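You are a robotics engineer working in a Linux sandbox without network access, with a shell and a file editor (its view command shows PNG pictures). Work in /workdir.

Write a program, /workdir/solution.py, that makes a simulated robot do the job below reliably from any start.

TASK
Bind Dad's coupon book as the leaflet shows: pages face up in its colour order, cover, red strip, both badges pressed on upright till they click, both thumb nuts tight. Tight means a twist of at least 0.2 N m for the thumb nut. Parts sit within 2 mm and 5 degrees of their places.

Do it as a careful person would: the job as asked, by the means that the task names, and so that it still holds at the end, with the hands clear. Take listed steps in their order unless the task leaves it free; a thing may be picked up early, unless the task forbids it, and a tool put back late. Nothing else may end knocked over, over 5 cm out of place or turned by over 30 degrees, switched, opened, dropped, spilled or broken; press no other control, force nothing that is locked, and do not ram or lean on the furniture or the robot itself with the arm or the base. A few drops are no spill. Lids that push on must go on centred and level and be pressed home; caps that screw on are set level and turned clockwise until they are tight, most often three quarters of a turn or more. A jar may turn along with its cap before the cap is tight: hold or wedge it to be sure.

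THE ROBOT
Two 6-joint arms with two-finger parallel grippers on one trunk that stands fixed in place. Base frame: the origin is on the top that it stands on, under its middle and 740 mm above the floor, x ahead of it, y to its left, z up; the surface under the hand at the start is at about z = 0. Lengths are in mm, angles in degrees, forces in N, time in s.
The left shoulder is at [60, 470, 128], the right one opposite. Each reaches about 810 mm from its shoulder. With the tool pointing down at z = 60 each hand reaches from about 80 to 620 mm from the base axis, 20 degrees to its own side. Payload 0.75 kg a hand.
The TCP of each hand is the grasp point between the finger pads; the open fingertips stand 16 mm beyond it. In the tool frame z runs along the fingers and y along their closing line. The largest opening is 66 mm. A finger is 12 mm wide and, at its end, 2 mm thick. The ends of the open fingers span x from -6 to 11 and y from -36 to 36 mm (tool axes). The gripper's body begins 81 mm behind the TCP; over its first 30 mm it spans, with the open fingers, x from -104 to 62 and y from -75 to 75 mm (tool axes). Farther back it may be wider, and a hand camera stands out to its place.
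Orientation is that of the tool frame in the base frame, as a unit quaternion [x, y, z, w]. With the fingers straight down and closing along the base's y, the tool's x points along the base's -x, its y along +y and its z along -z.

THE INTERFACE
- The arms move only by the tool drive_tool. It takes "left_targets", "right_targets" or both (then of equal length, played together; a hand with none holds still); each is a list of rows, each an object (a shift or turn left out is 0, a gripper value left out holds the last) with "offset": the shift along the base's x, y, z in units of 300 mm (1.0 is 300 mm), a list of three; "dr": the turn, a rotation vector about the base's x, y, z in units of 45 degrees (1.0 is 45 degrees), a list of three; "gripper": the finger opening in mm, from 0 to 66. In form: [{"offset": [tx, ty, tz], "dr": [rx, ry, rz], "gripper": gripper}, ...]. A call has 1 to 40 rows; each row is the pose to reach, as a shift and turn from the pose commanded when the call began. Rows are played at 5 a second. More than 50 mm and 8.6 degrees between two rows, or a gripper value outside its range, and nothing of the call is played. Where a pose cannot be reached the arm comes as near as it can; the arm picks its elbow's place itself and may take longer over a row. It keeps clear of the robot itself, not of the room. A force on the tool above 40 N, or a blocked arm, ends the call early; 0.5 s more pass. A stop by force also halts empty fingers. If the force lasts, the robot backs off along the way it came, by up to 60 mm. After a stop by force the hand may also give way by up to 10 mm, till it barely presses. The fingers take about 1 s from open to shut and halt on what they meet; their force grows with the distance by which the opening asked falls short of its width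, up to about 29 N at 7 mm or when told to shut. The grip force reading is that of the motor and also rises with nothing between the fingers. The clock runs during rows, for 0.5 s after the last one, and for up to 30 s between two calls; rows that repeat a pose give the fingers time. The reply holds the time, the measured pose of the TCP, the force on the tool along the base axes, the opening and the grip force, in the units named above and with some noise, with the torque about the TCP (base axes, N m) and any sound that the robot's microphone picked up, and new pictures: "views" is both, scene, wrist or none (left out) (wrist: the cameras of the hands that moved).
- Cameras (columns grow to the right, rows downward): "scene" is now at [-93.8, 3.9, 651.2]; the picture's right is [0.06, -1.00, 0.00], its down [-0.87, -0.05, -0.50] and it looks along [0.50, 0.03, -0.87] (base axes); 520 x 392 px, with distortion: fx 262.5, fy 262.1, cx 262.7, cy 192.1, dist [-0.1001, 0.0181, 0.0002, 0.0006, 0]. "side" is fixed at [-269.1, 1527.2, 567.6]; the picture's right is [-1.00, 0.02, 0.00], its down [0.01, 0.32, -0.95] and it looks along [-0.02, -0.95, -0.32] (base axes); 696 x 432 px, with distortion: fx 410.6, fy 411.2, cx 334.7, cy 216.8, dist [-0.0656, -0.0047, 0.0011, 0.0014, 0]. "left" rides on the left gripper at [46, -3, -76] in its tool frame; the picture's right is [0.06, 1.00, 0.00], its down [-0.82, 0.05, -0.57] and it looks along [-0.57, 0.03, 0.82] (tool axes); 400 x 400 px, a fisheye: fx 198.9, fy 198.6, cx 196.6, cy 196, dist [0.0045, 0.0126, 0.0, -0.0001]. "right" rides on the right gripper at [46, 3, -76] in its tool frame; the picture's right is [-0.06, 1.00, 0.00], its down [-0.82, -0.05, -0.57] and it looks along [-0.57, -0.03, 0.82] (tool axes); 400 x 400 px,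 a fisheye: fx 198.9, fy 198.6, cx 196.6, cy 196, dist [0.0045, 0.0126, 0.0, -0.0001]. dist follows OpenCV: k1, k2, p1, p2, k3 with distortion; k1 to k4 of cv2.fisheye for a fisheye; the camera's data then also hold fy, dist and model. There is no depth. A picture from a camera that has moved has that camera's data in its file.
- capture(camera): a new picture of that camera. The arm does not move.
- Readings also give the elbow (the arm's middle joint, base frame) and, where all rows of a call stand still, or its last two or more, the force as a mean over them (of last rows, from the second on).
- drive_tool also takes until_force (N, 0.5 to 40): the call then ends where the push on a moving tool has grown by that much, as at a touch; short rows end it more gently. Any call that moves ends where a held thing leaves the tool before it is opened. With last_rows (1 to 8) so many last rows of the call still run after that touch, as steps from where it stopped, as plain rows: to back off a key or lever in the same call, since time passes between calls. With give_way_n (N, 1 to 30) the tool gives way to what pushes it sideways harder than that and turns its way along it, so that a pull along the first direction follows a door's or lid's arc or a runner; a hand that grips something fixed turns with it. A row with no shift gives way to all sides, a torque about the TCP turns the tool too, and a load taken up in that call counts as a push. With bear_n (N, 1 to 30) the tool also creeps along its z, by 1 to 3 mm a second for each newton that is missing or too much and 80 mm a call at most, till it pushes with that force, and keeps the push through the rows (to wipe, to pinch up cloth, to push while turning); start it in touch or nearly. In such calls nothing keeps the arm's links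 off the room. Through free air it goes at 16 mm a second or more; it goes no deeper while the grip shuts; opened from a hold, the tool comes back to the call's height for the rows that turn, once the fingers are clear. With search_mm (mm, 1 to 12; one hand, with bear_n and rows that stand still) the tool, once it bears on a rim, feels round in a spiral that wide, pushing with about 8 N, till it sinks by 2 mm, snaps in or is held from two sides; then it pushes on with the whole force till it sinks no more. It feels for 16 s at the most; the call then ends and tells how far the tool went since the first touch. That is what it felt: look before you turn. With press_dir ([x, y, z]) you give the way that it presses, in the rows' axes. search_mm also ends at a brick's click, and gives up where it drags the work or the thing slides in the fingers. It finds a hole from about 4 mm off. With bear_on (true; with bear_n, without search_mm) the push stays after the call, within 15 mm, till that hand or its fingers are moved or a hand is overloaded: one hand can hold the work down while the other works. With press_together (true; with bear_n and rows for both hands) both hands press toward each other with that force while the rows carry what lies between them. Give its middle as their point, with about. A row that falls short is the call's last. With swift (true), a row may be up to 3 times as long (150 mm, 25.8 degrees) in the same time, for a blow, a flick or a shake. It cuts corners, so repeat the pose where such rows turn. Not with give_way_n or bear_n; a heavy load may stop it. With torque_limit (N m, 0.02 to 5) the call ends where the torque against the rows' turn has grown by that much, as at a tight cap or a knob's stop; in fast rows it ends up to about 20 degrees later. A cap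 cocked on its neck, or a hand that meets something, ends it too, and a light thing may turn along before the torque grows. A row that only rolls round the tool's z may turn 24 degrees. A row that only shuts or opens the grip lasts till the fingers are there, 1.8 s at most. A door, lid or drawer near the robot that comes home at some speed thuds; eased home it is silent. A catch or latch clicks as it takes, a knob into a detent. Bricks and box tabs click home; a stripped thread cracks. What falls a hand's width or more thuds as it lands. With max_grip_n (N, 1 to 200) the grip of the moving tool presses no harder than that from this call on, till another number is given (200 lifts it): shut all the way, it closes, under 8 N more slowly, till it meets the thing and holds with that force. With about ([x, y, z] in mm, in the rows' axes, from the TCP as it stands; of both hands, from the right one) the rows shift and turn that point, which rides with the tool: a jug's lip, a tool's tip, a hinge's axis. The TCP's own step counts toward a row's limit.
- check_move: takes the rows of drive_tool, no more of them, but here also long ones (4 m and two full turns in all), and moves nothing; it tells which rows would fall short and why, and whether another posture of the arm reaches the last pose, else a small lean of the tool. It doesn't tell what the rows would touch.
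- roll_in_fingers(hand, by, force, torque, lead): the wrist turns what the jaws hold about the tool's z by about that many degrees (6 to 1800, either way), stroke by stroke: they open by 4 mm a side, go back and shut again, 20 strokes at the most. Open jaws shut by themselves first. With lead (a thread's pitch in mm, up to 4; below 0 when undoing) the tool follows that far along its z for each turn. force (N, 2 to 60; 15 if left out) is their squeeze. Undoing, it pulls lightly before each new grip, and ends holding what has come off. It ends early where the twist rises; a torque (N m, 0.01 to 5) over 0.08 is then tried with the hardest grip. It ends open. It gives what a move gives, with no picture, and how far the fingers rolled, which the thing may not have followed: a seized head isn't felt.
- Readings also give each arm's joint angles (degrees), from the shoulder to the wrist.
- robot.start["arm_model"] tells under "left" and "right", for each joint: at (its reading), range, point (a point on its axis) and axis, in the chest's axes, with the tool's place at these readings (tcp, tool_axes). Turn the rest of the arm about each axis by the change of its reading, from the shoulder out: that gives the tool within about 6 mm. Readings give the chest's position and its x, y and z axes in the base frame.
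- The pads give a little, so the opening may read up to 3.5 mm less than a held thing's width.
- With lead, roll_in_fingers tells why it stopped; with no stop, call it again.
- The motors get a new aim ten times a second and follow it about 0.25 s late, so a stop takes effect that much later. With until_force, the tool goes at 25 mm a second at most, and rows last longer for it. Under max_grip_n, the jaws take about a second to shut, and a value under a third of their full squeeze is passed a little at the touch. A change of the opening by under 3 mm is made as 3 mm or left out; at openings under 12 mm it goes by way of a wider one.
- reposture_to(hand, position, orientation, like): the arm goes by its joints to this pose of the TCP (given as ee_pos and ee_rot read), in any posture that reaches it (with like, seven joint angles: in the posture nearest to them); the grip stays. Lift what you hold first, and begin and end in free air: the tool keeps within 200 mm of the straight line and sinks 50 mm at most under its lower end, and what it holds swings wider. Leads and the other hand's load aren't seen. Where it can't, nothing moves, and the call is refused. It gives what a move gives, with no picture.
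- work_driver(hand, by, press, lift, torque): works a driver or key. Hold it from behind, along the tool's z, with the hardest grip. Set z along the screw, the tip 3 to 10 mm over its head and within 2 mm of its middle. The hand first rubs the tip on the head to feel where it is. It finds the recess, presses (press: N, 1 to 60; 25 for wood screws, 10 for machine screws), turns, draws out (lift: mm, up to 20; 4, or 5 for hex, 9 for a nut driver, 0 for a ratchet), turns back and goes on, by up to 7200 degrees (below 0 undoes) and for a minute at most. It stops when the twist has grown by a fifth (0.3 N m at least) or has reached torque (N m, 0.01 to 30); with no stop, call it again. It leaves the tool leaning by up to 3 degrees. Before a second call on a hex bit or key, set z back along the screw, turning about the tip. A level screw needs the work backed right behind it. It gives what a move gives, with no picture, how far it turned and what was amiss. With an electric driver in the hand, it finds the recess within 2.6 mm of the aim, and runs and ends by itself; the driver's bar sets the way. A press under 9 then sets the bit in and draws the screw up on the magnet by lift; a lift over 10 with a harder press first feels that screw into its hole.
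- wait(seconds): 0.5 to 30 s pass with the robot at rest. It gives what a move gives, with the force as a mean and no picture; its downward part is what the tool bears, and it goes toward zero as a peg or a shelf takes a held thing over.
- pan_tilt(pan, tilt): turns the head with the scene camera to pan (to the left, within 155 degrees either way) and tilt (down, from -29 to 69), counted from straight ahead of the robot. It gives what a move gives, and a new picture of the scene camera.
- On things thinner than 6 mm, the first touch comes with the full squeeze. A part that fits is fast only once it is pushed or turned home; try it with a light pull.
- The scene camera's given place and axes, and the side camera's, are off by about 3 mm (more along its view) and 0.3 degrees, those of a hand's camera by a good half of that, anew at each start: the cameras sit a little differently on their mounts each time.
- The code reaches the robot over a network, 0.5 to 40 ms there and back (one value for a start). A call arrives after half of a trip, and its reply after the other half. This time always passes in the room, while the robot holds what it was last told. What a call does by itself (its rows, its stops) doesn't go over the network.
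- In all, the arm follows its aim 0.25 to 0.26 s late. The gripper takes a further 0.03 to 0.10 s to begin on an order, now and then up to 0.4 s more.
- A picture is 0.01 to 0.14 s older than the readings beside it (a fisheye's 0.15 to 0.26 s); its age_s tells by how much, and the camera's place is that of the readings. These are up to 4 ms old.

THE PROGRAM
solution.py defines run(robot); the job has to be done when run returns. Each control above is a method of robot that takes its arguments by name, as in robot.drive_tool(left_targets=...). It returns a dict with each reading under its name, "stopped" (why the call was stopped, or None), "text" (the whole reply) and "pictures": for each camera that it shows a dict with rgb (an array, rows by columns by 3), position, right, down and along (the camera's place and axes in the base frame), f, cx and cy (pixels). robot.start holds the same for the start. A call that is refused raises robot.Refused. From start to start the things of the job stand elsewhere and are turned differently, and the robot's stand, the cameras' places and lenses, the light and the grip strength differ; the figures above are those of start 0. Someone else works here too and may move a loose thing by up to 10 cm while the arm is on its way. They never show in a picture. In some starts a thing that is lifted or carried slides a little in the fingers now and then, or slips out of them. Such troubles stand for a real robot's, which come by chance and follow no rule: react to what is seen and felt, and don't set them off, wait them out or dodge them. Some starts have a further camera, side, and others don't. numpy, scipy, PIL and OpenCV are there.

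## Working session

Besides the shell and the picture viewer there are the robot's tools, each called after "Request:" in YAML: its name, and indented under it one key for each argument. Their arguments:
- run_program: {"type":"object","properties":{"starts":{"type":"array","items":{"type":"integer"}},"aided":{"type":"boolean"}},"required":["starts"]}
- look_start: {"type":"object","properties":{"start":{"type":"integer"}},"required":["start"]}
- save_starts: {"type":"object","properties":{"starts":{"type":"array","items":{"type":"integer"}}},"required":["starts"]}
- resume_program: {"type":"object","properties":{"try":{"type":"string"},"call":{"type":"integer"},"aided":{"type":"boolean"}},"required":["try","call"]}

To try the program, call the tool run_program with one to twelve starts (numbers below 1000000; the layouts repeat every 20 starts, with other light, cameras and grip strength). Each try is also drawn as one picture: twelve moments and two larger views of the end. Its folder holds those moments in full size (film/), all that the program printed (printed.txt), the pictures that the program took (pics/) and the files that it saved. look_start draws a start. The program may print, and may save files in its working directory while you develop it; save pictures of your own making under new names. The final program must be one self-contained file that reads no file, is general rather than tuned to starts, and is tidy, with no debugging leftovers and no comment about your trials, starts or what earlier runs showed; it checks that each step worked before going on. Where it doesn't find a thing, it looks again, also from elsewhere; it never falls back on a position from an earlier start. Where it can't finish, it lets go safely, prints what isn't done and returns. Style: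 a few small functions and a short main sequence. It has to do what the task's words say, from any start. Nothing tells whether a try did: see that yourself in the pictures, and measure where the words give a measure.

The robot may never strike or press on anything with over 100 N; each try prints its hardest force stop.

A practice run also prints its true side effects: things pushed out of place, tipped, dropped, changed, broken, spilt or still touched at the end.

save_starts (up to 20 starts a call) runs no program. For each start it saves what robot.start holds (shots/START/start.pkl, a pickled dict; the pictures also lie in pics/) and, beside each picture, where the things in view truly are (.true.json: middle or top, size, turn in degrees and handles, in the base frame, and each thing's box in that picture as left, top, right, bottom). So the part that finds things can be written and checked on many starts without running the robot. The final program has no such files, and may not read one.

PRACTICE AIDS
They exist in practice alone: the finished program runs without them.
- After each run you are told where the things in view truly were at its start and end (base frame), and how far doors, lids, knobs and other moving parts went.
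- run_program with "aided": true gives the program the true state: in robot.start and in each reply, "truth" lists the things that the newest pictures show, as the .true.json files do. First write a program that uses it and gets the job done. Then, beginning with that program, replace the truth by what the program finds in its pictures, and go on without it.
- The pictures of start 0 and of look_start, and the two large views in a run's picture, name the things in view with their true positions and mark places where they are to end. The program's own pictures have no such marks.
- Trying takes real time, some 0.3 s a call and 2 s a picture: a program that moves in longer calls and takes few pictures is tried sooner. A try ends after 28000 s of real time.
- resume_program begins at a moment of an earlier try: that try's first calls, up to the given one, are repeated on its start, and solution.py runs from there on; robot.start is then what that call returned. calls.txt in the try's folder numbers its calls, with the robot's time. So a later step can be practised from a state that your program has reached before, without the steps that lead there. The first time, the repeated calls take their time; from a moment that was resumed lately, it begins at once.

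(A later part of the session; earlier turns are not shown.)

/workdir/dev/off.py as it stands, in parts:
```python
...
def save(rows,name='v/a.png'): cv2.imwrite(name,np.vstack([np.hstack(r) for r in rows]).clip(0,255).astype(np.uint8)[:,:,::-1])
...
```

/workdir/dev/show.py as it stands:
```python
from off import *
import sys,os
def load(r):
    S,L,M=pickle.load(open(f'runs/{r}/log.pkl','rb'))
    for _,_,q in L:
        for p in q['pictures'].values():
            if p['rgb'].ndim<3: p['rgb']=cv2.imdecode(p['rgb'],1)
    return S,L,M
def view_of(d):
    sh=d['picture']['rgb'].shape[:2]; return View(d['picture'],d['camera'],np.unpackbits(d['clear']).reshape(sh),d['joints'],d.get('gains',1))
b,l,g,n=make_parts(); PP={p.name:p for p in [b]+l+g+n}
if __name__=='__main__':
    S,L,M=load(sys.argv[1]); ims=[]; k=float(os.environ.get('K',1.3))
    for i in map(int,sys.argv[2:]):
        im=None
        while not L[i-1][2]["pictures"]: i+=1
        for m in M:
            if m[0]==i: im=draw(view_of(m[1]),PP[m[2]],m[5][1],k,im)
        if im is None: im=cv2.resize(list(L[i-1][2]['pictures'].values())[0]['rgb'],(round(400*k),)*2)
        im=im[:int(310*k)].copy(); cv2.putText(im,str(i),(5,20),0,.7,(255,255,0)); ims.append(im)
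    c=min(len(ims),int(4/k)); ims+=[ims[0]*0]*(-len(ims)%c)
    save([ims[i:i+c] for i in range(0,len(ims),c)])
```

Request:
run_program:
  starts: [120,121,122,123,124,125,126,127,128,129,130,131]

```text
start 120: the program ran to its end; ended at 2208 s after 1159 calls; force stops 0; side effects: none; picture: runs/045_start120/film.png
truly, at the start (base frame, mm): book back board middle [318.0, 81.0, 23.0], turned -31.0 degrees; coupon page middle [339.0, 404.0, 20.0], turned -88.0 degrees; coupon page middle [380.0, 267.0, 20.0], turned 2.0 degrees; coupon page middle [445.0, -281.0, 20.0], turned -90.0 degrees; coupon page middle [249.0, 401.0, 20.0], turned -88.0 degrees; coupon page middle [265.0, -281.0, 20.0], turned -90.0 degrees; coupon page middle [429.0, 408.0, 20.0], turned -88.0 degrees; book front board middle [355.0, -275.0, 22.0], turned -90.0 degrees; spine strip middle [355.0, -168.0, 21.0], turned 0.0 degrees; star badge middle [244.0, 261.0, 11.0], turned -88.0 degrees; thumb nut middle [169.0, -262.0, 7.0], turned 20.0 degrees; heart badge middle [455.0, -117.0, 11.0], turned -90.0 degrees; thumb nut middle [350.0, -117.0, 13.0], turned -90.0 degrees; cover tray middle [355.0, -230.0, 9.0], turned -90.0 degrees; page tray middle [341.0, 360.0, 9.0], turned -88.0 degrees; coupon book leaflet middle [621.0, 55.0, 133.0], turned -88.0 degrees
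truly, at the end (base frame, mm): book back board middle [237.0, 9.0, 23.0], turned 174.0 degrees; coupon page middle [238.0, 9.0, 9.0], turned 174.0 degrees; coupon page middle [238.0, 8.0, 12.0], turned 174.0 degrees; coupon page middle [237.0, 8.0, 15.0], turned 174.0 degrees; coupon page middle [238.0, 9.0, 18.0], turned 174.0 degrees; coupon page middle [238.0, 8.0, 21.0], turned 174.0 degrees; coupon page middle [237.0, 8.0, 24.0], turned 174.0 degrees; book front board middle [243.0, 7.0, 30.0], turned 174.0 degrees; spine strip middle [241.0, -12.0, 31.0], turned 174.0 degrees; star badge middle [298.0, 13.0, 33.0], turned 173.0 degrees; thumb nut middle [285.0, -17.0, 41.0], turned 148.0 degrees; heart badge middle [191.0, 25.0, 34.0], turned 175.0 degrees; thumb nut middle [196.0, -7.0, 41.0], turned 175.0 degrees; page tray middle [341.0, 360.0, 9.0], turned -88.0 degrees; cover tray middle [355.0, -230.0, 9.0], turned -90.0 degrees; red t-shirt middle [629.0, 460.0, 35.0], its own corners (two of the hem, then the upper outer ends) [[548.0, 465.0, 2.0], [624.0, 483.0, 1.0], [645.0, 362.0, 1.0], [568.0, 533.0, 3.0]], the middle of its top edge [720.0, 407.0, 2.0], 17% lying open
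first thumb nut: stopped in row 3 (right hand): the held thing left the tool
first thumb nut: tight at 0.39 N m
second thumb nut: tight at 0.40 N m
The book is bound.

start 121: the program ran to its end; ended at 2208 s after 952 calls; force stops 0; side effects: none; picture: runs/045_start121/film.png
truly, at the start (base frame, mm): book back board middle [250.0, -65.0, 23.0], turned -1.0 degrees; coupon page middle [335.0, 332.0, 20.0], turned -91.0 degrees; coupon page middle [369.0, 193.0, 20.0], turned -1.0 degrees; coupon page middle [433.0, -323.0, 20.0], turned -89.0 degrees; coupon page middle [245.0, 334.0, 20.0], turned -91.0 degrees; coupon page middle [253.0, -327.0, 20.0], turned -89.0 degrees; coupon page middle [425.0, 331.0, 20.0], turned -91.0 degrees; book front board middle [343.0, -319.0, 22.0], turned -89.0 degrees; spine strip middle [340.0, -212.0, 21.0], turned 1.0 degrees; star badge middle [233.0, 195.0, 11.0], turned -91.0 degrees; thumb nut middle [216.0, -192.0, 13.0], turned -51.0 degrees; heart badge middle [439.0, -159.0, 11.0], turned -89.0 degrees; thumb nut middle [334.0, -161.0, 13.0], turned -89.0 degrees; cover tray middle [341.0, -274.0, 9.0], turned -89.0 degrees; page tray middle [335.0, 288.0, 9.0], turned -91.0 degrees; coupon book leaflet middle [622.0, 21.0, 133.0], turned -89.0 degrees
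truly, at the end (base frame, mm): book back board middle [247.0, -58.0, 23.0], turned 3.0 degrees; coupon page middle [248.0, -57.0, 10.0], turned 3.0 degrees; coupon page middle [248.0, -57.0, 13.0], turned 3.0 degrees; coupon page middle [248.0, -58.0, 16.0], turned 3.0 degrees; coupon page middle [248.0, -58.0, 19.0], turned 3.0 degrees; coupon page middle [248.0, -58.0, 22.0], turned 3.0 degrees; coupon page middle [226.0, 8.0, 2.0], turned -1.0 degrees; book front board middle [343.0, -319.0, 22.0], turned -89.0 degrees; spine strip middle [340.0, -212.0, 21.0], turned 1.0 degrees; star badge middle [233.0, 195.0, 11.0], turned -91.0 degrees; thumb nut middle [216.0, -192.0, 13.0], turned -51.0 degrees; heart badge middle [439.0, -159.0, 11.0], turned -89.0 degrees; thumb nut middle [334.0, -161.0, 13.0], turned -89.0 degrees; page tray middle [335.0, 288.0, 9.0], turned -91.0 degrees; cover tray middle [341.0, -274.0, 9.0], turned -89.0 degrees; red t-shirt middle [629.0, 410.0, 35.0], its own corners (two of the hem, then the upper outer ends) [[548.0, 415.0, 2.0], [624.0, 433.0, 1.0], [645.0, 312.0, 1.0], [568.0, 483.0, 3.0]], the middle of its top edge [721.0, 358.0, 2.0], 17% lying open
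red page: the left hand does not come to rest where it should
white page: the white page is not to be seen
white page: the white page is not to be seen
white page: the white page is not to be seen
white page: the white page is not to be seen
white page: the white page is not to be seen
white page: the white page is not to be seen
white page: the white page is not to be seen
white page: the white page is not to be seen
white page: the white page is not to be seen
Not done: white page, cover, strip, star badge, heart badge, first thumb nut, second thumb nut (the

start 122: the program ran to its end; ended at 2053 s after 1094 calls; force stops 0; side effects: none; picture: runs/045_start122/film.png
truly, at the start (base frame, mm): book back board middle [274.0, -1.0, 23.0], turned 42.0 degrees; coupon page middle [355.0, 364.0, 20.0], turned -90.0 degrees; coupon page middle [391.0, 225.0, 20.0], turned 0.0 degrees; coupon page middle [437.0, -329.0, 20.0], turned -89.0 degrees; coupon page middle [265.0, 364.0, 20.0], turned -90.0 degrees; coupon page middle [257.0, -331.0, 20.0], turned -89.0 degrees; coupon page middle [445.0, 364.0, 20.0], turned -90.0 degrees; book front board middle [347.0, -324.0, 22.0], turned -89.0 degrees; spine strip middle [346.0, -217.0, 21.0], turned 1.0 degrees; star badge middle [255.0, 225.0, 11.0], turned -90.0 degrees; thumb nut middle [166.0, -279.0, 7.0], turned -105.0 degrees; heart badge middle [445.0, -165.0, 11.0], turned -89.0 degrees; thumb nut middle [340.0, -166.0, 13.0], turned -89.0 degrees; page tray middle [355.0, 320.0, 9.0], turned -90.0 degrees; cover tray middle [347.0, -279.0, 9.0], turned -89.0 degrees; coupon book leaflet middle [622.0, 1.0, 133.0], turned -91.0 degrees
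truly, at the end (base frame, mm): book back board middle [239.0, 3.0, 23.0], turned 174.0 degrees; coupon page middle [240.0, 3.0, 9.0], turned 175.0 degrees; coupon page middle [240.0, 4.0, 12.0], turned 174.0 degrees; coupon page middle [240.0, 2.0, 15.0], turned 175.0 degrees; coupon page middle [240.0, 3.0, 18.0], turned 175.0 degrees; coupon page middle [240.0, 2.0, 21.0], turned 175.0 degrees; coupon page middle [239.0, 2.0, 24.0], turned 175.0 degrees; book front board middle [246.0, 1.0, 30.0], turned 174.0 degrees; spine strip middle [244.0, -17.0, 31.0], turned 175.0 degrees; star badge middle [301.0, 8.0, 34.0], turned 174.0 degrees; thumb nut middle [288.0, -22.0, 41.0], turned -141.0 degrees; heart badge middle [193.0, 19.0, 34.0], turned 175.0 degrees; thumb nut middle [198.0, -13.0, 41.0], turned -140.0 degrees; page tray middle [355.0, 320.0, 9.0], turned -90.0 degrees; cover tray middle [347.0, -279.0, 9.0], turned -89.0 degrees; red t-shirt middle [629.0, 410.0, 35.0], its own corners (two of the hem, then the upper outer ends) [[548.0, 415.0, 2.0], [624.0, 433.0, 1.0], [645.0, 312.0, 1.0], [568.0, 483.0, 3.0]], the middle of its top edge [721.0, 357.0, 2.0], 17% lying open
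truly, parts that move: blue gift mailer front wall turns from 90 (shut) to 0 (open) degrees: 0 at the start, 0 to 0 on the way, 0 at the end
first thumb nut: tight at 0.41 N m
second thumb nut: tight at 0.39 N m
The book is bound.

start 123: the program ran to its end; ended at 2246 s after 1193 calls; force stops 0; side effects: none; picture: runs/045_start123/film.png
truly, at the start (base frame, mm): book back board middle [239.0, 31.0, 23.0], turned -15.0 degrees; coupon page middle [342.0, 377.0, 20.0], turned -93.0 degrees; coupon page middle [372.0, 236.0, 20.0], turned -3.0 degrees; coupon page middle [437.0, -319.0, 20.0], turned -89.0 degrees; coupon page middle [253.0, 381.0, 20.0], turned -93.0 degrees; coupon page middle [257.0, -323.0, 20.0], turned -89.0 degrees; coupon page middle [432.0, 372.0, 20.0], turned -93.0 degrees; book front board middle [347.0, -315.0, 22.0], turned -89.0 degrees; spine strip middle [345.0, -208.0, 21.0], turned 1.0 degrees; star badge middle [236.0, 243.0, 11.0], turned -93.0 degrees; thumb nut middle [188.0, -311.0, 7.0], turned -114.0 degrees; heart badge middle [444.0, -155.0, 11.0], turned -89.0 degrees; thumb nut middle [339.0, -157.0, 13.0], turned -89.0 degrees; page tray middle [340.0, 333.0, 9.0], turned -93.0 degrees; cover tray middle [346.0, -270.0, 9.0], turned -89.0 degrees; coupon book leaflet middle [620.0, 4.0, 133.0], turned -87.0 degrees
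truly, at the end (base frame, mm): book back board middle [250.0, 18.0, 23.0], turned 171.0 degrees; coupon page middle [251.0, 19.0, 9.0], turned 171.0 degrees; coupon page middle [250.0, 18.0, 12.0], turned 171.0 degrees; coupon page middle [250.0, 19.0, 15.0], turned 172.0 degrees; coupon page middle [250.0, 19.0, 18.0], turned 171.0 degrees; coupon page middle [251.0, 18.0, 21.0], turned 171.0 degrees; coupon page middle [251.0, 18.0, 24.0], turned 171.0 degrees; book front board middle [257.0, 16.0, 30.0], turned 171.0 degrees; spine strip middle [254.0, -3.0, 31.0], turned 172.0 degrees; star badge middle [312.0, 20.0, 34.0], turned 171.0 degrees; thumb nut middle [298.0, -9.0, 41.0], turned -176.0 degrees; heart badge middle [205.0, 37.0, 34.0], turned 172.0 degrees; thumb nut middle [209.0, 4.0, 41.0], turned 126.0 degrees; page tray middle [340.0, 333.0, 9.0], turned -93.0 degrees; cover tray middle [346.0, -270.0, 9.0], turned -89.0 degrees; red t-shirt middle [629.0, 410.0, 35.0], its own corners (two of the hem, then the upper outer ends) [[548.0, 415.0, 2.0], [624.0, 433.0, 1.0], [645.0, 312.0, 1.0], [568.0, 483.0, 3.0]], the middle of its top edge [721.0, 357.0, 2.0], 17% lying open
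first thumb nut: stopped in row 3 (right hand): the held thing left the tool
first thumb nut: tight at 0.43 N m
second thumb nut: tight at 0.40 N m
The book is bound.

start 124: the program ran to its end; ended at 1461 s after 713 calls; force stops 1, the hardest at 40 N; side effects: none; picture: runs/045_start124/film.png
truly, at the start (base frame, mm): book back board middle [269.0, 91.0, 23.0], turned 26.0 degrees; coupon page middle [355.0, 367.0, 20.0], turned -90.0 degrees; coupon page middle [392.0, 228.0, 20.0], turned 0.0 degrees; coupon page middle [440.0, -316.0, 20.0], turned -91.0 degrees; coupon page middle [265.0, 366.0, 20.0], turned -90.0 degrees; coupon page middle [260.0, -313.0, 20.0], turned -91.0 degrees; coupon page middle [445.0, 368.0, 20.0], turned -90.0 degrees; book front board middle [350.0, -308.0, 22.0], turned -91.0 degrees; spine strip middle [352.0, -202.0, 21.0], turned -1.0 degrees; star badge middle [256.0, 227.0, 11.0], turned -90.0 degrees; thumb nut middle [240.0, -173.0, 13.0], turned -5.0 degrees; heart badge middle [453.0, -153.0, 11.0], turned -91.0 degrees; thumb nut middle [349.0, -150.0, 13.0], turned -91.0 degrees; page tray middle [355.0, 323.0, 9.0], turned -90.0 degrees; coupon book leaflet middle [615.0, 20.0, 133.0], turned -90.0 degrees; cover tray middle [351.0, -263.0, 9.0], turned -91.0 degrees
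truly, at the end (base frame, mm): book back board middle [233.0, 2.0, 23.0], turned 178.0 degrees; coupon page middle [233.0, 3.0, 9.0], turned 178.0 degrees; coupon page middle [233.0, 1.0, 12.0], turned 178.0 degrees; coupon page middle [234.0, 2.0, 15.0], turned 178.0 degrees; coupon page middle [234.0, 2.0, 18.0], turned 178.0 degrees; coupon page middle [234.0, 2.0, 21.0], turned 178.0 degrees; coupon page middle [234.0, 1.0, 24.0], turned 178.0 degrees; book front board middle [197.0, 106.0, 4.0], turned 131.0 degrees; spine strip middle [191.0, 108.0, 6.0], turned 125.0 degrees; star badge middle [141.0, 94.0, 5.0], turned -84.0 degrees; thumb nut middle [240.0, -173.0, 13.0], turned -5.0 degrees; heart badge middle [453.0, -153.0, 11.0], turned -91.0 degrees; thumb nut middle [348.0, -150.0, 13.0], turned -91.0 degrees; page tray middle [356.0, 322.0, 9.0], turned -89.0 degrees; cover tray middle [351.0, -264.0, 9.0], turned -91.0 degrees; red t-shirt middle [629.0, 410.0, 35.0], its own corners (two of the hem, then the upper outer ends) [[548.0, 415.0, 2.0], [624.0, 433.0, 1.0], [645.0, 312.0, 1.0], [568.0, 483.0, 3.0]], the middle of its top edge [721.0, 357.0, 2.0], 17% lying open
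truly, parts that move: blue gift mailer front wall turns from 90 (shut) to 0 (open) degrees: 0 at the start, 0 to 0 on the way, 0 at the end
star badge: the star badge does not click
star badge: the fingers missed the star badge
star badge: the star badge may have come aslant into the fingers
star badge: the star badge has moved
star badge: the book has moved
star badge: the star badge may have come aslant into the fingers
star badge: stopped in row 3 (left hand): the force on the tool passed its limit at 40 N (the readin
star badge: the star badge has shifted in the fingers
Not done: star badge, heart badge, first thumb nut, second thumb nut (the star badge does not get in

start 125: the program ran to its end; ended at 2193 s after 1153 calls; force stops 0; side effects: none; picture: runs/045_start125/film.png
truly, at the start (base frame, mm): book back board middle [269.0, -111.0, 23.0], turned 163.0 degrees; coupon page middle [350.0, 271.0, 20.0], turned -87.0 degrees; coupon page middle [392.0, 134.0, 20.0], turned 3.0 degrees; coupon page middle [448.0, -431.0, 20.0], turned -90.0 degrees; coupon page middle [260.0, 268.0, 20.0], turned -87.0 degrees; coupon page middle [268.0, -432.0, 20.0], turned -90.0 degrees; coupon page middle [440.0, 275.0, 20.0], turned -87.0 degrees; book front board middle [358.0, -425.0, 22.0], turned -90.0 degrees; spine strip middle [357.0, -318.0, 21.0], turned 0.0 degrees; star badge middle [256.0, 128.0, 11.0], turned -87.0 degrees; thumb nut middle [242.0, -272.0, 13.0], turned -115.0 degrees; heart badge middle [457.0, -267.0, 11.0], turned -90.0 degrees; thumb nut middle [352.0, -268.0, 13.0], turned -90.0 degrees; page tray middle [352.0, 228.0, 9.0], turned -87.0 degrees; coupon book leaflet middle [620.0, -68.0, 133.0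], turned -89.0 degrees; cover tray middle [358.0, -380.0, 9.0], turned -90.0 degrees
truly, at the end (base frame, mm): book back board middle [235.0, -38.0, 23.0], turned 172.0 degrees; coupon page middle [236.0, -39.0, 9.0], turned 172.0 degrees; coupon page middle [236.0, -38.0, 12.0], turned 172.0 degrees; coupon page middle [236.0, -38.0, 15.0], turned 172.0 degrees; coupon page middle [236.0, -38.0, 18.0], turned 172.0 degrees; coupon page middle [236.0, -39.0, 21.0], turned 172.0 degrees; coupon page middle [236.0, -39.0, 24.0], turned 173.0 degrees; book front board middle [242.0, -40.0, 30.0], turned 173.0 degrees; spine strip middle [238.0, -58.0, 31.0], turned 173.0 degrees; star badge middle [297.0, -35.0, 33.0], turned 173.0 degrees; thumb nut middle [194.0, -53.0, 41.0], turned -168.0 degrees; heart badge middle [190.0, -21.0, 34.0], turned 173.0 degrees; thumb nut middle [283.0, -65.0, 41.0], turned -153.0 degrees; cover tray middle [358.0, -381.0, 9.0], turned -90.0 degrees; page tray middle [352.0, 228.0, 9.0], turned -87.0 degrees; napkin middle [642.0, -423.0, 22.0], its own corners [[614.0, -323.0, 1.0], [655.0, -447.0, 1.0], [661.0, -528.0, 1.0], [585.0, -359.0, 1.0]], 24% lying open
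first thumb nut: tight at 0.38 N m
second thumb nut: tight at 0.48 N m
The book is bound.

start 126: the program ran to its end; ended at 2314 s after 1235 calls; force stops 0; side effects: none; picture: runs/045_start126/film.png
truly, at the start (base frame, mm): book back board middle [280.0, 50.0, 23.0], turned 152.0 degrees; coupon page middle [340.0, 348.0, 20.0], turned -88.0 degrees; coupon page middle [380.0, 211.0, 20.0], turned 2.0 degrees; coupon page middle [445.0, -331.0, 20.0], turned -90.0 degrees; coupon page middle [250.0, 346.0, 20.0], turned -88.0 degrees; coupon page middle [265.0, -331.0, 20.0], turned -90.0 degrees; coupon page middle [430.0, 351.0, 20.0], turned -88.0 degrees; book front board middle [355.0, -325.0, 22.0], turned -90.0 degrees; spine strip middle [355.0, -218.0, 21.0], turned 0.0 degrees; star badge middle [244.0, 206.0, 11.0], turned -88.0 degrees; thumb nut middle [232.0, -166.0, 13.0], turned -41.0 degrees; heart badge middle [455.0, -167.0, 11.0], turned -90.0 degrees; thumb nut middle [350.0, -167.0, 13.0], turned -90.0 degrees; cover tray middle [355.0, -280.0, 9.0], turned -90.0 degrees; page tray middle [341.0, 304.0, 9.0], turned -88.0 degrees; coupon book leaflet middle [623.0, 54.0, 133.0], turned -89.0 degrees
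truly, at the end (base frame, mm): book back board middle [243.0, -15.0, 23.0], turned 172.0 degrees; coupon page middle [243.0, -16.0, 9.0], turned 172.0 degrees; coupon page middle [243.0, -15.0, 12.0], turned 172.0 degrees; coupon page middle [242.0, -15.0, 15.0], turned 172.0 degrees; coupon page middle [243.0, -16.0, 18.0], turned 172.0 degrees; coupon page middle [244.0, -16.0, 21.0], turned 172.0 degrees; coupon page middle [244.0, -16.0, 24.0], turned 172.0 degrees; book front board middle [249.0, -17.0, 30.0], turned 172.0 degrees; spine strip middle [246.0, -36.0, 31.0], turned 173.0 degrees; star badge middle [305.0, -13.0, 33.0], turned 172.0 degrees; thumb nut middle [291.0, -42.0, 41.0], turned -115.0 degrees; heart badge middle [198.0, 2.0, 34.0], turned 173.0 degrees; thumb nut middle [201.0, -30.0, 41.0], turned -151.0 degrees; page tray middle [342.0, 303.0, 9.0], turned -88.0 degrees; cover tray middle [355.0, -280.0, 9.0], turned -90.0 degrees; red t-shirt middle [629.0, 410.0, 35.0], its own corners (two of the hem, then the upper outer ends) [[548.0, 415.0, 2.0], [624.0, 433.0, 1.0], [645.0, 312.0, 1.0], [568.0, 483.0, 3.0]], the middle of its top edge [721.0, 357.0, 2.0], 17% lying open
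truly, parts that move: blue gift mailer front wall turns from 90 (shut) to 0 (open) degrees: 0 at the start, 0 to 0 on the way, 0 at the end
first thumb nut: stopped in row 3 (right hand): the held thing left the tool
first thumb nut: tight at 0.37 N m
second thumb nut: stopped in row 3 (right hand): the held thing left the tool
second thumb nut: tight at 0.38 N m
The book is bound.

start 127: the program ran to its end; ended at 2200 s after 1181 calls; force stops 0; side effects: none; picture: runs/045_start127/film.png
truly, at the start (base frame, mm): book back board middle [305.0, -110.0, 23.0], turned 139.0 degrees; coupon page middle [341.0, 257.0, 20.0], turned -100.0 degrees; coupon page middle [352.0, 114.0, 20.0], turned -10.0 degrees; coupon page middle [440.0, -434.0, 20.0], turned -91.0 degrees; coupon page middle [253.0, 273.0, 20.0], turned -100.0 degrees; coupon page middle [260.0, -432.0, 20.0], turned -91.0 degrees; coupon page middle [430.0, 241.0, 20.0], turned -100.0 degrees; book front board middle [350.0, -427.0, 22.0], turned -91.0 degrees; spine strip middle [352.0, -320.0, 21.0], turned -1.0 degrees; star badge middle [218.0, 138.0, 11.0], turned -100.0 degrees; thumb nut middle [292.0, -281.0, 13.0], turned -173.0 degrees; heart badge middle [452.0, -271.0, 11.0], turned -91.0 degrees; thumb nut middle [347.0, -269.0, 13.0], turned -91.0 degrees; cover tray middle [351.0, -382.0, 9.0], turned -91.0 degrees; page tray middle [333.0, 214.0, 9.0], turned -100.0 degrees; napkin middle [642.0, -423.0, 22.0], its own corners [[614.0, -323.0, 1.0], [655.0, -447.0, 1.0], [661.0, -528.0, 1.0], [585.0, -359.0, 1.0]], 24% lying open
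truly, at the end (base frame, mm): book back board middle [229.0, -27.0, 23.0], turned 172.0 degrees; coupon page middle [230.0, -26.0, 9.0], turned 172.0 degrees; coupon page middle [230.0, -27.0, 12.0], turned 172.0 degrees; coupon page middle [228.0, -27.0, 15.0], turned 172.0 degrees; coupon page middle [228.0, -26.0, 18.0], turned 172.0 degrees; coupon page middle [228.0, -27.0, 21.0], turned 172.0 degrees; coupon page middle [230.0, -26.0, 24.0], turned 172.0 degrees; book front board middle [236.0, -28.0, 30.0], turned 172.0 degrees; spine strip middle [233.0, -47.0, 31.0], turned 173.0 degrees; star badge middle [291.0, -24.0, 33.0], turned 171.0 degrees; thumb nut middle [277.0, -53.0, 41.0], turned 126.0 degrees; heart badge middle [184.0, -9.0, 34.0], turned 173.0 degrees; thumb nut middle [188.0, -41.0, 41.0], turned 88.0 degrees; cover tray middle [351.0, -382.0, 9.0], turned -91.0 degrees; page tray middle [333.0, 214.0, 9.0], turned -100.0 degrees; napkin middle [642.0, -423.0, 22.0], its own corners [[614.0, -323.0, 1.0], [655.0, -447.0, 1.0], [661.0, -528.0, 1.0], [585.0, -359.0, 1.0]], 24% lying open
back board: stopped in row 5 (right hand): the held thing left the tool
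white page: stopped in row 21 (left hand): the held thing left the tool
first thumb nut: tight at 0.41 N m
second thumb nut: tight at 0.46 N m
The book is bound.

start 128: the program ran to its end; ended at 2184 s after 1150 calls; force stops 0; side effects: none; picture: runs/045_start128/film.png
truly, at the start (base frame, mm): book back board middle [377.0, 4.0, 23.0], turned -47.0 degrees; coupon page middle [334.0, 357.0, 20.0], turned -97.0 degrees; coupon page middle [354.0, 215.0, 20.0], turned -7.0 degrees; coupon page middle [445.0, -331.0, 20.0], turned -90.0 degrees; coupon page middle [245.0, 368.0, 20.0], turned -97.0 degrees; coupon page middle [265.0, -331.0, 20.0], turned -90.0 degrees; coupon page middle [424.0, 347.0, 20.0], turned -97.0 degrees; book front board middle [355.0, -325.0, 22.0], turned -90.0 degrees; spine strip middle [355.0, -218.0, 21.0], turned 0.0 degrees; star badge middle [219.0, 231.0, 11.0], turned -97.0 degrees; thumb nut middle [296.0, -165.0, 13.0], turned 30.0 degrees; heart badge middle [455.0, -167.0, 11.0], turned -90.0 degrees; thumb nut middle [350.0, -167.0, 13.0], turned -90.0 degrees; cover tray middle [355.0, -280.0, 9.0], turned -90.0 degrees; page tray middle [329.0, 313.0, 9.0], turned -97.0 degrees; coupon book leaflet middle [615.0, 20.0, 133.0], turned -90.0 degrees
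truly, at the end (base frame, mm): book back board middle [236.0, -12.0, 23.0], turned 177.0 degrees; coupon page middle [237.0, -12.0, 9.0], turned 177.0 degrees; coupon page middle [236.0, -11.0, 12.0], turned 177.0 degrees; coupon page middle [237.0, -12.0, 15.0], turned 177.0 degrees; coupon page middle [237.0, -11.0, 18.0], turned 177.0 degrees; coupon page middle [236.0, -12.0, 21.0], turned 178.0 degrees; coupon page middle [236.0, -11.0, 24.0], turned 177.0 degrees; book front board middle [242.0, -13.0, 30.0], turned 177.0 degrees; spine strip middle [241.0, -32.0, 31.0], turned 177.0 degrees; star badge middle [297.0, -3.0, 34.0], turned 177.0 degrees; thumb nut middle [196.0, -30.0, 41.0], turned -3.0 degrees; heart badge middle [189.0, 2.0, 34.0], turned 179.0 degrees; thumb nut middle [286.0, -34.0, 41.0], turned -130.0 degrees; page tray middle [329.0, 314.0, 9.0], turned -97.0 degrees; cover tray middle [355.0, -280.0, 9.0], turned -90.0 degrees; red t-shirt middle [629.0, 410.0, 35.0], its own corners (two of the hem, then the upper outer ends) [[548.0, 415.0, 2.0], [624.0, 433.0, 1.0], [645.0, 312.0, 1.0], [568.0, 483.0, 3.0]], the middle of its top edge [721.0, 357.0, 2.0], 17% lying open
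first thumb nut: tight at 0.37 N m
second thumb nut: tight at 0.34 N m
The book is bound.

start 129: the program ran to its end; ended at 2053 s after 1106 calls; force stops 0; side effects: none; picture: runs/045_start129/film.png
truly, at the start (base frame, mm): book back board middle [321.0, 70.0, 23.0], turned -154.0 degrees; coupon page middle [355.0, 364.0, 20.0], turned -90.0 degrees; coupon page middle [391.0, 225.0, 20.0], turned 0.0 degrees; coupon page middle [445.0, -331.0, 20.0], turned -90.0 degrees; coupon page middle [265.0, 364.0, 20.0], turned -90.0 degrees; coupon page middle [265.0, -331.0, 20.0], turned -90.0 degrees; coupon page middle [445.0, 364.0, 20.0], turned -90.0 degrees; book front board middle [355.0, -325.0, 22.0], turned -90.0 degrees; spine strip middle [355.0, -218.0, 21.0], turned 0.0 degrees; star badge middle [255.0, 225.0, 11.0], turned -90.0 degrees; thumb nut middle [179.0, -251.0, 7.0], turned 107.0 degrees; heart badge middle [455.0, -167.0, 11.0], turned -90.0 degrees; thumb nut middle [350.0, -167.0, 13.0], turned -90.0 degrees; page tray middle [355.0, 320.0, 9.0], turned -90.0 degrees; cover tray middle [355.0, -280.0, 9.0], turned -90.0 degrees; coupon book leaflet middle [615.0, 20.0, 133.0], turned -90.0 degrees
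truly, at the end (base frame, mm): book back board middle [241.0, 2.0, 23.0], turned 171.0 degrees; coupon page middle [241.0, 2.0, 9.0], turned 171.0 degrees; coupon page middle [242.0, 3.0, 12.0], turned 171.0 degrees; coupon page middle [241.0, 2.0, 15.0], turned 171.0 degrees; coupon page middle [241.0, 3.0, 18.0], turned 171.0 degrees; coupon page middle [242.0, 2.0, 21.0], turned 171.0 degrees; coupon page middle [242.0, 2.0, 24.0], turned 171.0 degrees; book front board middle [248.0, 0.0, 30.0], turned 171.0 degrees; spine strip middle [244.0, -18.0, 31.0], turned 172.0 degrees; star badge middle [303.0, 4.0, 33.0], turned 172.0 degrees; thumb nut middle [288.0, -25.0, 41.0], turned 57.0 degrees; heart badge middle [196.0, 21.0, 34.0], turned 172.0 degrees; thumb nut middle [199.0, -11.0, 41.0], turned -145.0 degrees; page tray middle [355.0, 320.0, 9.0], turned -90.0 degrees; cover tray middle [355.0, -280.0, 9.0], turned -90.0 degrees; red t-shirt middle [629.0, 410.0, 35.0], its own corners (two of the hem, then the upper outer ends) [[548.0, 415.0, 2.0], [624.0, 433.0, 1.0], [645.0, 312.0, 1.0], [568.0, 483.0, 3.0]], the middle of its top edge [721.0, 357.0, 2.0], 17% lying open
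truly, parts that move: blue gift mailer front wall turns from 90 (shut) to 0 (open) degrees: 0 at the start, 0 to 0 on the way, 0 at the end
back board: stopped in row 6 (left hand): the held thing left the tool
first thumb nut: tight at 0.36 N m
second thumb nut: tight at 0.38 N m
The book is bound.

start 130: the program ran to its end; ended at 2102 s after 1126 calls; force stops 0; side effects: none; picture: runs/045_start130/film.png
truly, at the start (base frame, mm): book back board middle [363.0, 100.0, 23.0], turned 11.0 degrees; coupon page middle [340.0, 409.0, 20.0], turned -100.0 degrees; coupon page middle [352.0, 266.0, 20.0], turned -10.0 degrees; coupon page middle [445.0, -281.0, 20.0], turned -90.0 degrees; coupon page middle [251.0, 424.0, 20.0], turned -100.0 degrees; coupon page middle [265.0, -281.0, 20.0], turned -90.0 degrees; coupon page middle [429.0, 393.0, 20.0], turned -100.0 degrees; book front board middle [355.0, -275.0, 22.0], turned -90.0 degrees; spine strip middle [355.0, -168.0, 21.0], turned 0.0 degrees; star badge middle [218.0, 289.0, 11.0], turned -100.0 degrees; thumb nut middle [169.0, -253.0, 7.0], turned 175.0 degrees; heart badge middle [455.0, -117.0, 11.0], turned -90.0 degrees; thumb nut middle [350.0, -117.0, 13.0], turned -90.0 degrees; page tray middle [333.0, 365.0, 9.0], turned -100.0 degrees; cover tray middle [355.0, -230.0, 9.0], turned -90.0 degrees; coupon book leaflet middle [615.0, 70.0, 133.0], turned -90.0 degrees
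truly, at the end (base frame, mm): book back board middle [250.0, 0.0, 23.0], turned 166.0 degrees; coupon page middle [250.0, -1.0, 9.0], turned 166.0 degrees; coupon page middle [251.0, 0.0, 12.0], turned 165.0 degrees; coupon page middle [250.0, 0.0, 15.0], turned 166.0 degrees; coupon page middle [250.0, 0.0, 18.0], turned 165.0 degrees; coupon page middle [251.0, -1.0, 21.0], turned 166.0 degrees; coupon page middle [251.0, -1.0, 24.0], turned 166.0 degrees; book front board middle [257.0, -3.0, 30.0], turned 166.0 degrees; spine strip middle [252.0, -21.0, 31.0], turned 167.0 degrees; star badge middle [312.0, -4.0, 34.0], turned 167.0 degrees; thumb nut middle [295.0, -32.0, 41.0], turned 121.0 degrees; heart badge middle [207.0, 22.0, 34.0], turned 167.0 degrees; thumb nut middle [207.0, -10.0, 41.0], turned -153.0 degrees; page tray middle [333.0, 365.0, 9.0], turned -100.0 degrees; cover tray middle [355.0, -230.0, 9.0], turned -90.0 degrees; red t-shirt middle [629.0, 460.0, 35.0], its own corners (two of the hem, then the upper outer ends) [[548.0, 465.0, 2.0], [624.0, 483.0, 1.0], [645.0, 362.0, 1.0], [568.0, 533.0, 3.0]], the middle of its top edge [720.0, 407.0, 2.0], 17% lying open
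truly, parts that move: blue gift mailer front wall turns from 90 (shut) to 0 (open) degrees: 0 at the start, 0 to 0 on the way, 0 at the end; blue gift mailer right front ear turns from 90 (shut) to 0 (open) degrees: -0 at the start, -0 to -0 on the way, -0 at the end; blue gift mailer left front ear turns from 90 (shut) to 0 (open) degrees: -0 at the start, -0 to -0 on the way, -0 at the end
first thumb nut: tight at 0.50 N m
second thumb nut: tight at 0.42 N m
The book is bound.

start 131: the program ran to its end; ended at 2243 s after 1176 calls; force stops 0; side effects: none; picture: runs/045_start131/film.png
truly, at the start (base frame, mm): book back board middle [297.0, -17.0, 23.0], turned -172.0 degrees; coupon page middle [340.0, 357.0, 20.0], turned -87.0 degrees; coupon page middle [384.0, 221.0, 20.0], turned 3.0 degrees; coupon page middle [445.0, -331.0, 20.0], turned -90.0 degrees; coupon page middle [250.0, 352.0, 20.0], turned -87.0 degrees; coupon page middle [265.0, -331.0, 20.0], turned -90.0 degrees; coupon page middle [430.0, 363.0, 20.0], turned -87.0 degrees; book front board middle [355.0, -325.0, 22.0], turned -90.0 degrees; spine strip middle [355.0, -218.0, 21.0], turned 0.0 degrees; star badge middle [248.0, 213.0, 11.0], turned -87.0 degrees; thumb nut middle [292.0, -167.0, 13.0], turned 168.0 degrees; heart badge middle [455.0, -167.0, 11.0], turned -90.0 degrees; thumb nut middle [350.0, -167.0, 13.0], turned -90.0 degrees; cover tray middle [355.0, -280.0, 9.0], turned -90.0 degrees; page tray middle [343.0, 313.0, 9.0], turned -87.0 degrees; coupon book leaflet middle [621.0, 5.0, 133.0], turned -89.0 degrees
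truly, at the end (base frame, mm): book back board middle [233.0, -6.0, 23.0], turned 180.0 degrees; coupon page middle [233.0, -5.0, 9.0], turned 180.0 degrees; coupon page middle [233.0, -6.0, 12.0], turned 180.0 degrees; coupon page middle [233.0, -6.0, 15.0], turned 180.0 degrees; coupon page middle [233.0, -6.0, 18.0], turned 179.0 degrees; coupon page middle [233.0, -6.0, 21.0], turned 180.0 degrees; coupon page middle [233.0, -6.0, 24.0], turned -180.0 degrees; book front board middle [239.0, -6.0, 30.0], turned -180.0 degrees; spine strip middle [239.0, -25.0, 31.0], turned -180.0 degrees; star badge middle [293.0, 6.0, 34.0], turned 180.0 degrees; thumb nut middle [194.0, -25.0, 41.0], turned 131.0 degrees; heart badge middle [185.0, 6.0, 34.0], turned -179.0 degrees; thumb nut middle [284.0, -26.0, 41.0], turned 96.0 degrees; page tray middle [344.0, 310.0, 9.0], turned -86.0 degrees; cover tray middle [355.0, -279.0, 9.0], turned -90.0 degrees; red t-shirt middle [629.0, 410.0, 35.0], its own corners (two of the hem, then the upper outer ends) [[548.0, 415.0, 2.0], [624.0, 433.0, 1.0], [645.0, 312.0, 1.0], [568.0, 483.0, 3.0]], the middle of its top edge [721.0, 357.0, 2.0], 17% lying open
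truly, parts that move: blue gift mailer front wall turns from 90 (shut) to 0 (open) degrees: 0 at the start, 0 to 0 on the way, 0 at the end
first thumb nut: tight at 0.40 N m
second thumb nut: tight at 0.45 N m
The book is bound.
```

```bash
cd /workdir; cat dev/n.sh; ls runs/045_start121 runs/045_start124; grep -vE "settle|sink|  see " runs/045_start121/notes.txt | sed -n 28,150p | cut -c1-190
```

```text
#!/bin/bash
# n.sh RUN first last [exclude]
awk -v a=$2 -v b=$3 '$1>=a && $1<=b' runs/$1/notes.txt | grep -v "${4:-settle}" | python3 -c "
import sys,re
last=None
for l in sys.stdin:
    l=re.sub(r'-?\d+\.\d*',lambda m:('%g'%(round(float(m[0]),1 if abs(float(m[0]))>1 else 2)+0)),l); l=re.sub(r' +',' ',l).replace('[ ','[').replace(' ]',']').replace('thumb ','').strip()
    if ' see ' in l: l=l[:l.index(']')+1]
    print(l[:140])"
runs/045_start121:
calls.txt
check.pkl
film
film.png
log.pkl
notes.txt
pics
printed.txt
solution.py

runs/045_start124:
calls.txt
check.pkl
film
film.png
log.pkl
notes.txt
pics
printed.txt
solution.py
19 scene back board [ 350. -336.    8.    0.    0.  -87.]
19 scene red page [334. 330.  21.   0.   0. -90.]
19 scene orange page [362. 184.  21.   0.   0.   0.]
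19 scene yellow page [ 430. -324.   21.    0.    0.  -87.]
19 scene green page [246. 330.  21.   0.   0. -90.]
19 scene blue page [ 252. -326.   21.    0.    0.  -90.]
19 scene white page [424. 326.  21.   0.   0. -90.]
19 scene cover [ 432. -336.   21.    0.    0.  -75.]
19 scene strip [ 338. -218.   23.    0.    0.    0.]
19 scene star badge [234. 188.  15.   0.   0.   0.]
19 scene heart badge [ 439. -165.   15.    0.    0.    0.]
19 scene first thumb nut [ 333. -167.   20.    0.    0.    0.]
19 scene second thumb nut [ 216. -197.   20.    0.    0.    0.]
19 scene red page [334. 330.  21.   0.   0. -90.]
19 scene orange page [362. 184.  21.   0.   0.   0.]
19 scene yellow page [ 430. -324.   21.    0.    0.  -87.]
19 scene green page [246. 330.  21.   0.   0. -90.]
19 scene blue page [ 252. -326.   21.    0.    0.  -90.]
19 scene white page [424. 326.  21.   0.   0. -90.]
19 scene cover [ 340. -326.   21.    0.    0.  -90.]
19 scene strip [ 338. -218.   23.    0.    0.    0.]
19 scene star badge [234. 188.  15.   0.   0.   0.]
19 scene heart badge [ 439. -165.   15.    0.    0.    0.]
19 scene first thumb nut [ 333. -167.   20.    0.    0.    0.]
19 scene second thumb nut [ 216. -197.   20.    0.    0.    0.]
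19 scene back board [370. 188.   8.   0.   0. -15.]
33 cal right 23 1078 0.99 [-2.25 -2.55 -3.2  -0.04 -0.19 -0.16 -0.56 -0.56 -0.03  0.87 -0.56  1.71  0.01  0.06 -0.18  0.   -0.12 -0.01 -0.99  0.76 -0.91  0.07  0.07  0.04]
34 CHECKPOINT 0
34 ===== back board left 56.5
44 SEARCH back board [364. 184.  14.   0.   0.   6.]
54 SEARCH back board [-22.  -6.  14.   0.   0.   6.]
55 TEXT left hand out of reach, approached as far as the arm can: row 24 (row 24: the arm would meet the robot's body; short by 15.0 mm and 2.0 degrees)
57 TEXT left hand out of reach, approached as far as the arm can: row 1 (row 1: the arm would meet the robot's body; short by 7.0 mm and 6.0 degrees)
59 TEXT left hand out of reach, approached as far as the arm can: row 1 (row 1: the arm would meet the robot's body; short by 14.0 mm and 7.0 degrees)
61 TEXT left hand out of reach, approached as far as the arm can: row 1 (row 1: the arm would meet the robot's body; short by 16.0 mm and 5.0 degrees)
64 SEARCH back board [432. 328.  14.   0.   0.  87.]
68  measured back board 0.52 [427.82 330.69  13.27] 89.28 [3.91 2.19]
70  measured back board 0.65 [426.58 328.64  14.92] 89.99 [ 6.15 -0.14]
70   facing [[0.0, 0.0], [0.0, 0.0]]
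70  SEATED? back board [197.58 324.08   6.92   4.95   4.73 -89.92]
79  gripped back board 57.0 [  -2.26    0.32    5.83   -0.32   -0.18 -179.57]
82   held back board 0.82 [  -2.34    1.7     6.18    1.8     1.23 -178.53]
84    ease [1.0, -6.7, 8.3] [232.01   2.65   3.21]
90  measured back board 0.75 [229.48   3.29   6.22] 178.77 [0.82 0.52]
90   facing [[0.0, 0.0], [0.0, 0.0]]
90  SEATED? back board [ 0.48 -1.26 -1.78  0.    0.   -1.23]
90 CHECKPOINT 1
90 ===== red page left 224.9
94  measured red page 0.97 [334.69 335.27  21.27] -90.8 [-0.77  0.54]
94   facing [[137.12, 119.74], [5.83, 8.22]]
98  measured back board 0.53 [228.67   3.11  -0.99] 178.58 [5.76 0.21]
100  measured back board 0.37 [225.83   3.18  -2.95] 177.42 [1.94 2.31]
102  measured back board 0.36 [225.52   2.41  -4.61] 176.46 [1.72 6.74]
104 SEARCH back board [253.48 -70.71   8.     0.     0.     0.  ]
108  measured back board 0.95 [253.32 -69.2   12.44] -1.47 [-0.38 -0.54]
108   facing [[1.56, 1.4], [0.0, 0.0]]
108  SEATED? red page [ 87.37 404.32   5.84   0.     0.   -89.32]
117  gripped red page 57.0 [-1.6   0.78  8.74  0.12  0.12 -0.08]
120   held red page 0.97 [-1.08  0.25  8.92  0.05 -0.18  0.04]
134   held red page 0.92 [-1.2   0.22  9.09  0.66  0.22 -0.14]
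134  PROBE red page -0.06 [-0.21  0.14 -0.17  0.1   0.1  -0.11]
137   held red page 0.96 [-1.13  0.2   8.84  0.5   0.03  0.06]
146   held red page 0.95 [-1.26  0.23  9.08  0.23  2.51 -0.07]
146  PROBE red page -0.49 [ 0.75 -1.73 -2.27 -0.59  2.51 -0.55]
149   held red page 0.96 [-1.02  0.25  8.97  0.47  2.69  0.04]
163 PRINT red page: the left hand does not come to rest where it should
165   held red page 0.96 [-1.07 -0.06  4.72  1.29  3.35 -0.05]
168 ===== red page left 412.0
172  measured red page 0.96 [331.72 336.5   21.2 ] -90.81 [-0.93  0.67]
172   facing [[138.45, 120.29], [5.82, 8.85]]
176  measured back board 0.98 [251.3  -66.91  12.72] 0.56 [-0.8  -0.73]
176   facing [[1.55, 1.41], [0.0, 0.0]]
176  SEATED? red page [ 86.42 403.47   5.48  -0.    -0.   -91.37]
185  gripped red page 57.0 [-1.9   0.52  8.97  0.03  0.32 -0.08]
188   held red page 0.97 [-1.34  0.21  9.73  0.03  0.12 -0.1 ]
195   held red page 0.94 [-1.51  0.16  9.98  0.29 -0.09 -0.19]
195  PROBE red page -8.27 [-0.16  1.21 -8.62  0.65 -0.14  0.  ]
197    ease [-1.6, 2.6, 7.3] [246.93 -66.32  30.16]
203  measured red page 0.98 [244.52 -66.36  15.53] 0.62 [ 0.   -0.49]
203   facing [[121.26, 131.76], [7.0, 10.34]]
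203  SEATED? red page [-0.31  0.67 -0.16  0.    0.   -0.39]
204   covers -0.69
204  LIFT red page -0.16 [-0.31  0.67 -0.16  0.    0.   -0.39]
204 CHECKPOINT 2
204 ===== orange page left 489.6
208  measured orange page 0.92 [365.14 189.96  22.19] -0.72 [-1.32  0.08]
208   facing [[61.86, 72.08], [10.71, 13.25]]
212  measured red page 0.98 [244.74 -66.01  15.74] 0.62 [-0.2  -0.58]
212   facing [[124.49, 129.21], [7.8, 10.98]]
212  SEATED? orange page [120.39 255.97   3.46   0.     0.    -1.34]
223  gripped orange page 57.0 [-0.96 -1.28  9.85 -0.09  0.1   0.22]
226   held orange page 0.96 [-1.34  0.24 10.88 -0.02 -0.29 -0.29]
235   held orange page 0.88 [-0.85  0.18 10.98  0.01  0.01 -0.24]
235  PROBE orange page -0.93 [ 1.4  -1.48 -0.85 -0.32  0.03  0.06]
238   held orange page 0.96 [-1.39  0.26 10.92  0.07 -0.32 -0.23]
243   held orange page 0.94 [-1.19  0.19 11.1  -0.16 -0.39 -0.19]
243  PROBE orange page -6.92 [-0.38  0.82 -6.97 -0.37 -0.24 -0.03]
245    ease [2.3, -11.4, 6.5] [244.24 -66.76  28.84]
251  measured orange page 0.97 [242.15 -65.91  18.55] 1.21 [-0.01 -0.46]
251   facing [[57.8, 70.89], [7.38, 13.87]]
251  SEATED? orange page [ 0.4   0.15 -0.27  0.    0.   -0.06]
252   covers -1.0
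252  LIFT orange page -0.27 [ 0.4   0.15 -0.27  0.    0.   -0.06]
252 CHECKPOINT 3
252 ===== yellow page right 104.5
257  measured yellow page 0.97 [ 432.29 -321.63   23.35] -89.36 [0.45 0.44]
257   facing [[110.56, 100.96], [8.07, 16.9]]
261  measured orange page 0.93 [241.75 -64.69  16.85] 0.6 [-0.37  0.26]
261   facing [[73.4, 77.8], [13.62, 13.69]]
261  SEATED? yellow page [ 190.54 -256.94    3.5     0.      0.    -89.96]
270  gripped yellow page 57.0 [-2.01  0.09  6.18  0.29  0.   -0.32]
273   held yellow page 0.97 [-2.01  0.25  6.13  0.51 -0.01 -0.23]
278   held yellow page 0.95 [-2.09  0.16  6.22  0.4   0.08 -0.24]
278  PROBE yellow page -7.55 [ 1.01 -1.   -7.43 -0.37  0.01 -0.06]
280    ease [-4.8, -6.9, 3.6] [245.58 -63.12  32.29]
286  measured yellow page 0.97 [243.48 -63.31  20.22] 1.49 [-0.75  0.45]
286   facing [[103.2, 110.49], [13.17, 16.03]]
286  SEATED? yellow page [2.26 1.06 0.21 0.   0.   0.89]
287   covers -1.0
287  LIFT yellow page 0.21 [2.26 1.06 0.21 0.   0.   0.89]
287 CHECKPOINT 4
287 ===== green page left 596.0
292  measured green page 0.96 [244.75 335.98  21.02] -90.68 [-0.46 -0.12]
```

```bash
cd /workdir && sed -n 1,28p runs/045_start121/notes.txt | grep -E "board|cover|cal" | cut -c1-150; PYTHONPATH=$PYTHONPATH:dev python3 - <<'EOF'
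from show import *
ims=[]
for r in ('045_start121','045_start124'):
    S,L,M=load(r)
    p=[q['pictures']['scene'] for _,_,q in L if 'scene' in q['pictures']][0]
    ims.append(cv2.resize(p['rgb'][60:300,60:460],None,fx=2,fy=2,interpolation=cv2.INTER_CUBIC))
save([[i] for i in ims])
EOF
```

```text
3 scene back board [ 350. -336.    8.    0.    0.  -87.]
3 scene cover [ 432. -336.   21.    0.    0.  -75.]
3 scene cover [ 340. -326.   21.    0.    0.  -90.]
3 scene back board [370. 188.   8.   0.   0. -15.]
17 cal left 22 1003 0.92 [-2.61 -4.99  2.16 -0.08  0.21  0.13 -0.46 -0.44  0.36  0.4  -0.92 -3.09  0.   -0.15 -0.03 -0.    0.06 -0.   -2.29  1.22  0.7
19 scene back board [ 350. -336.    8.    0.    0.  -87.]
```

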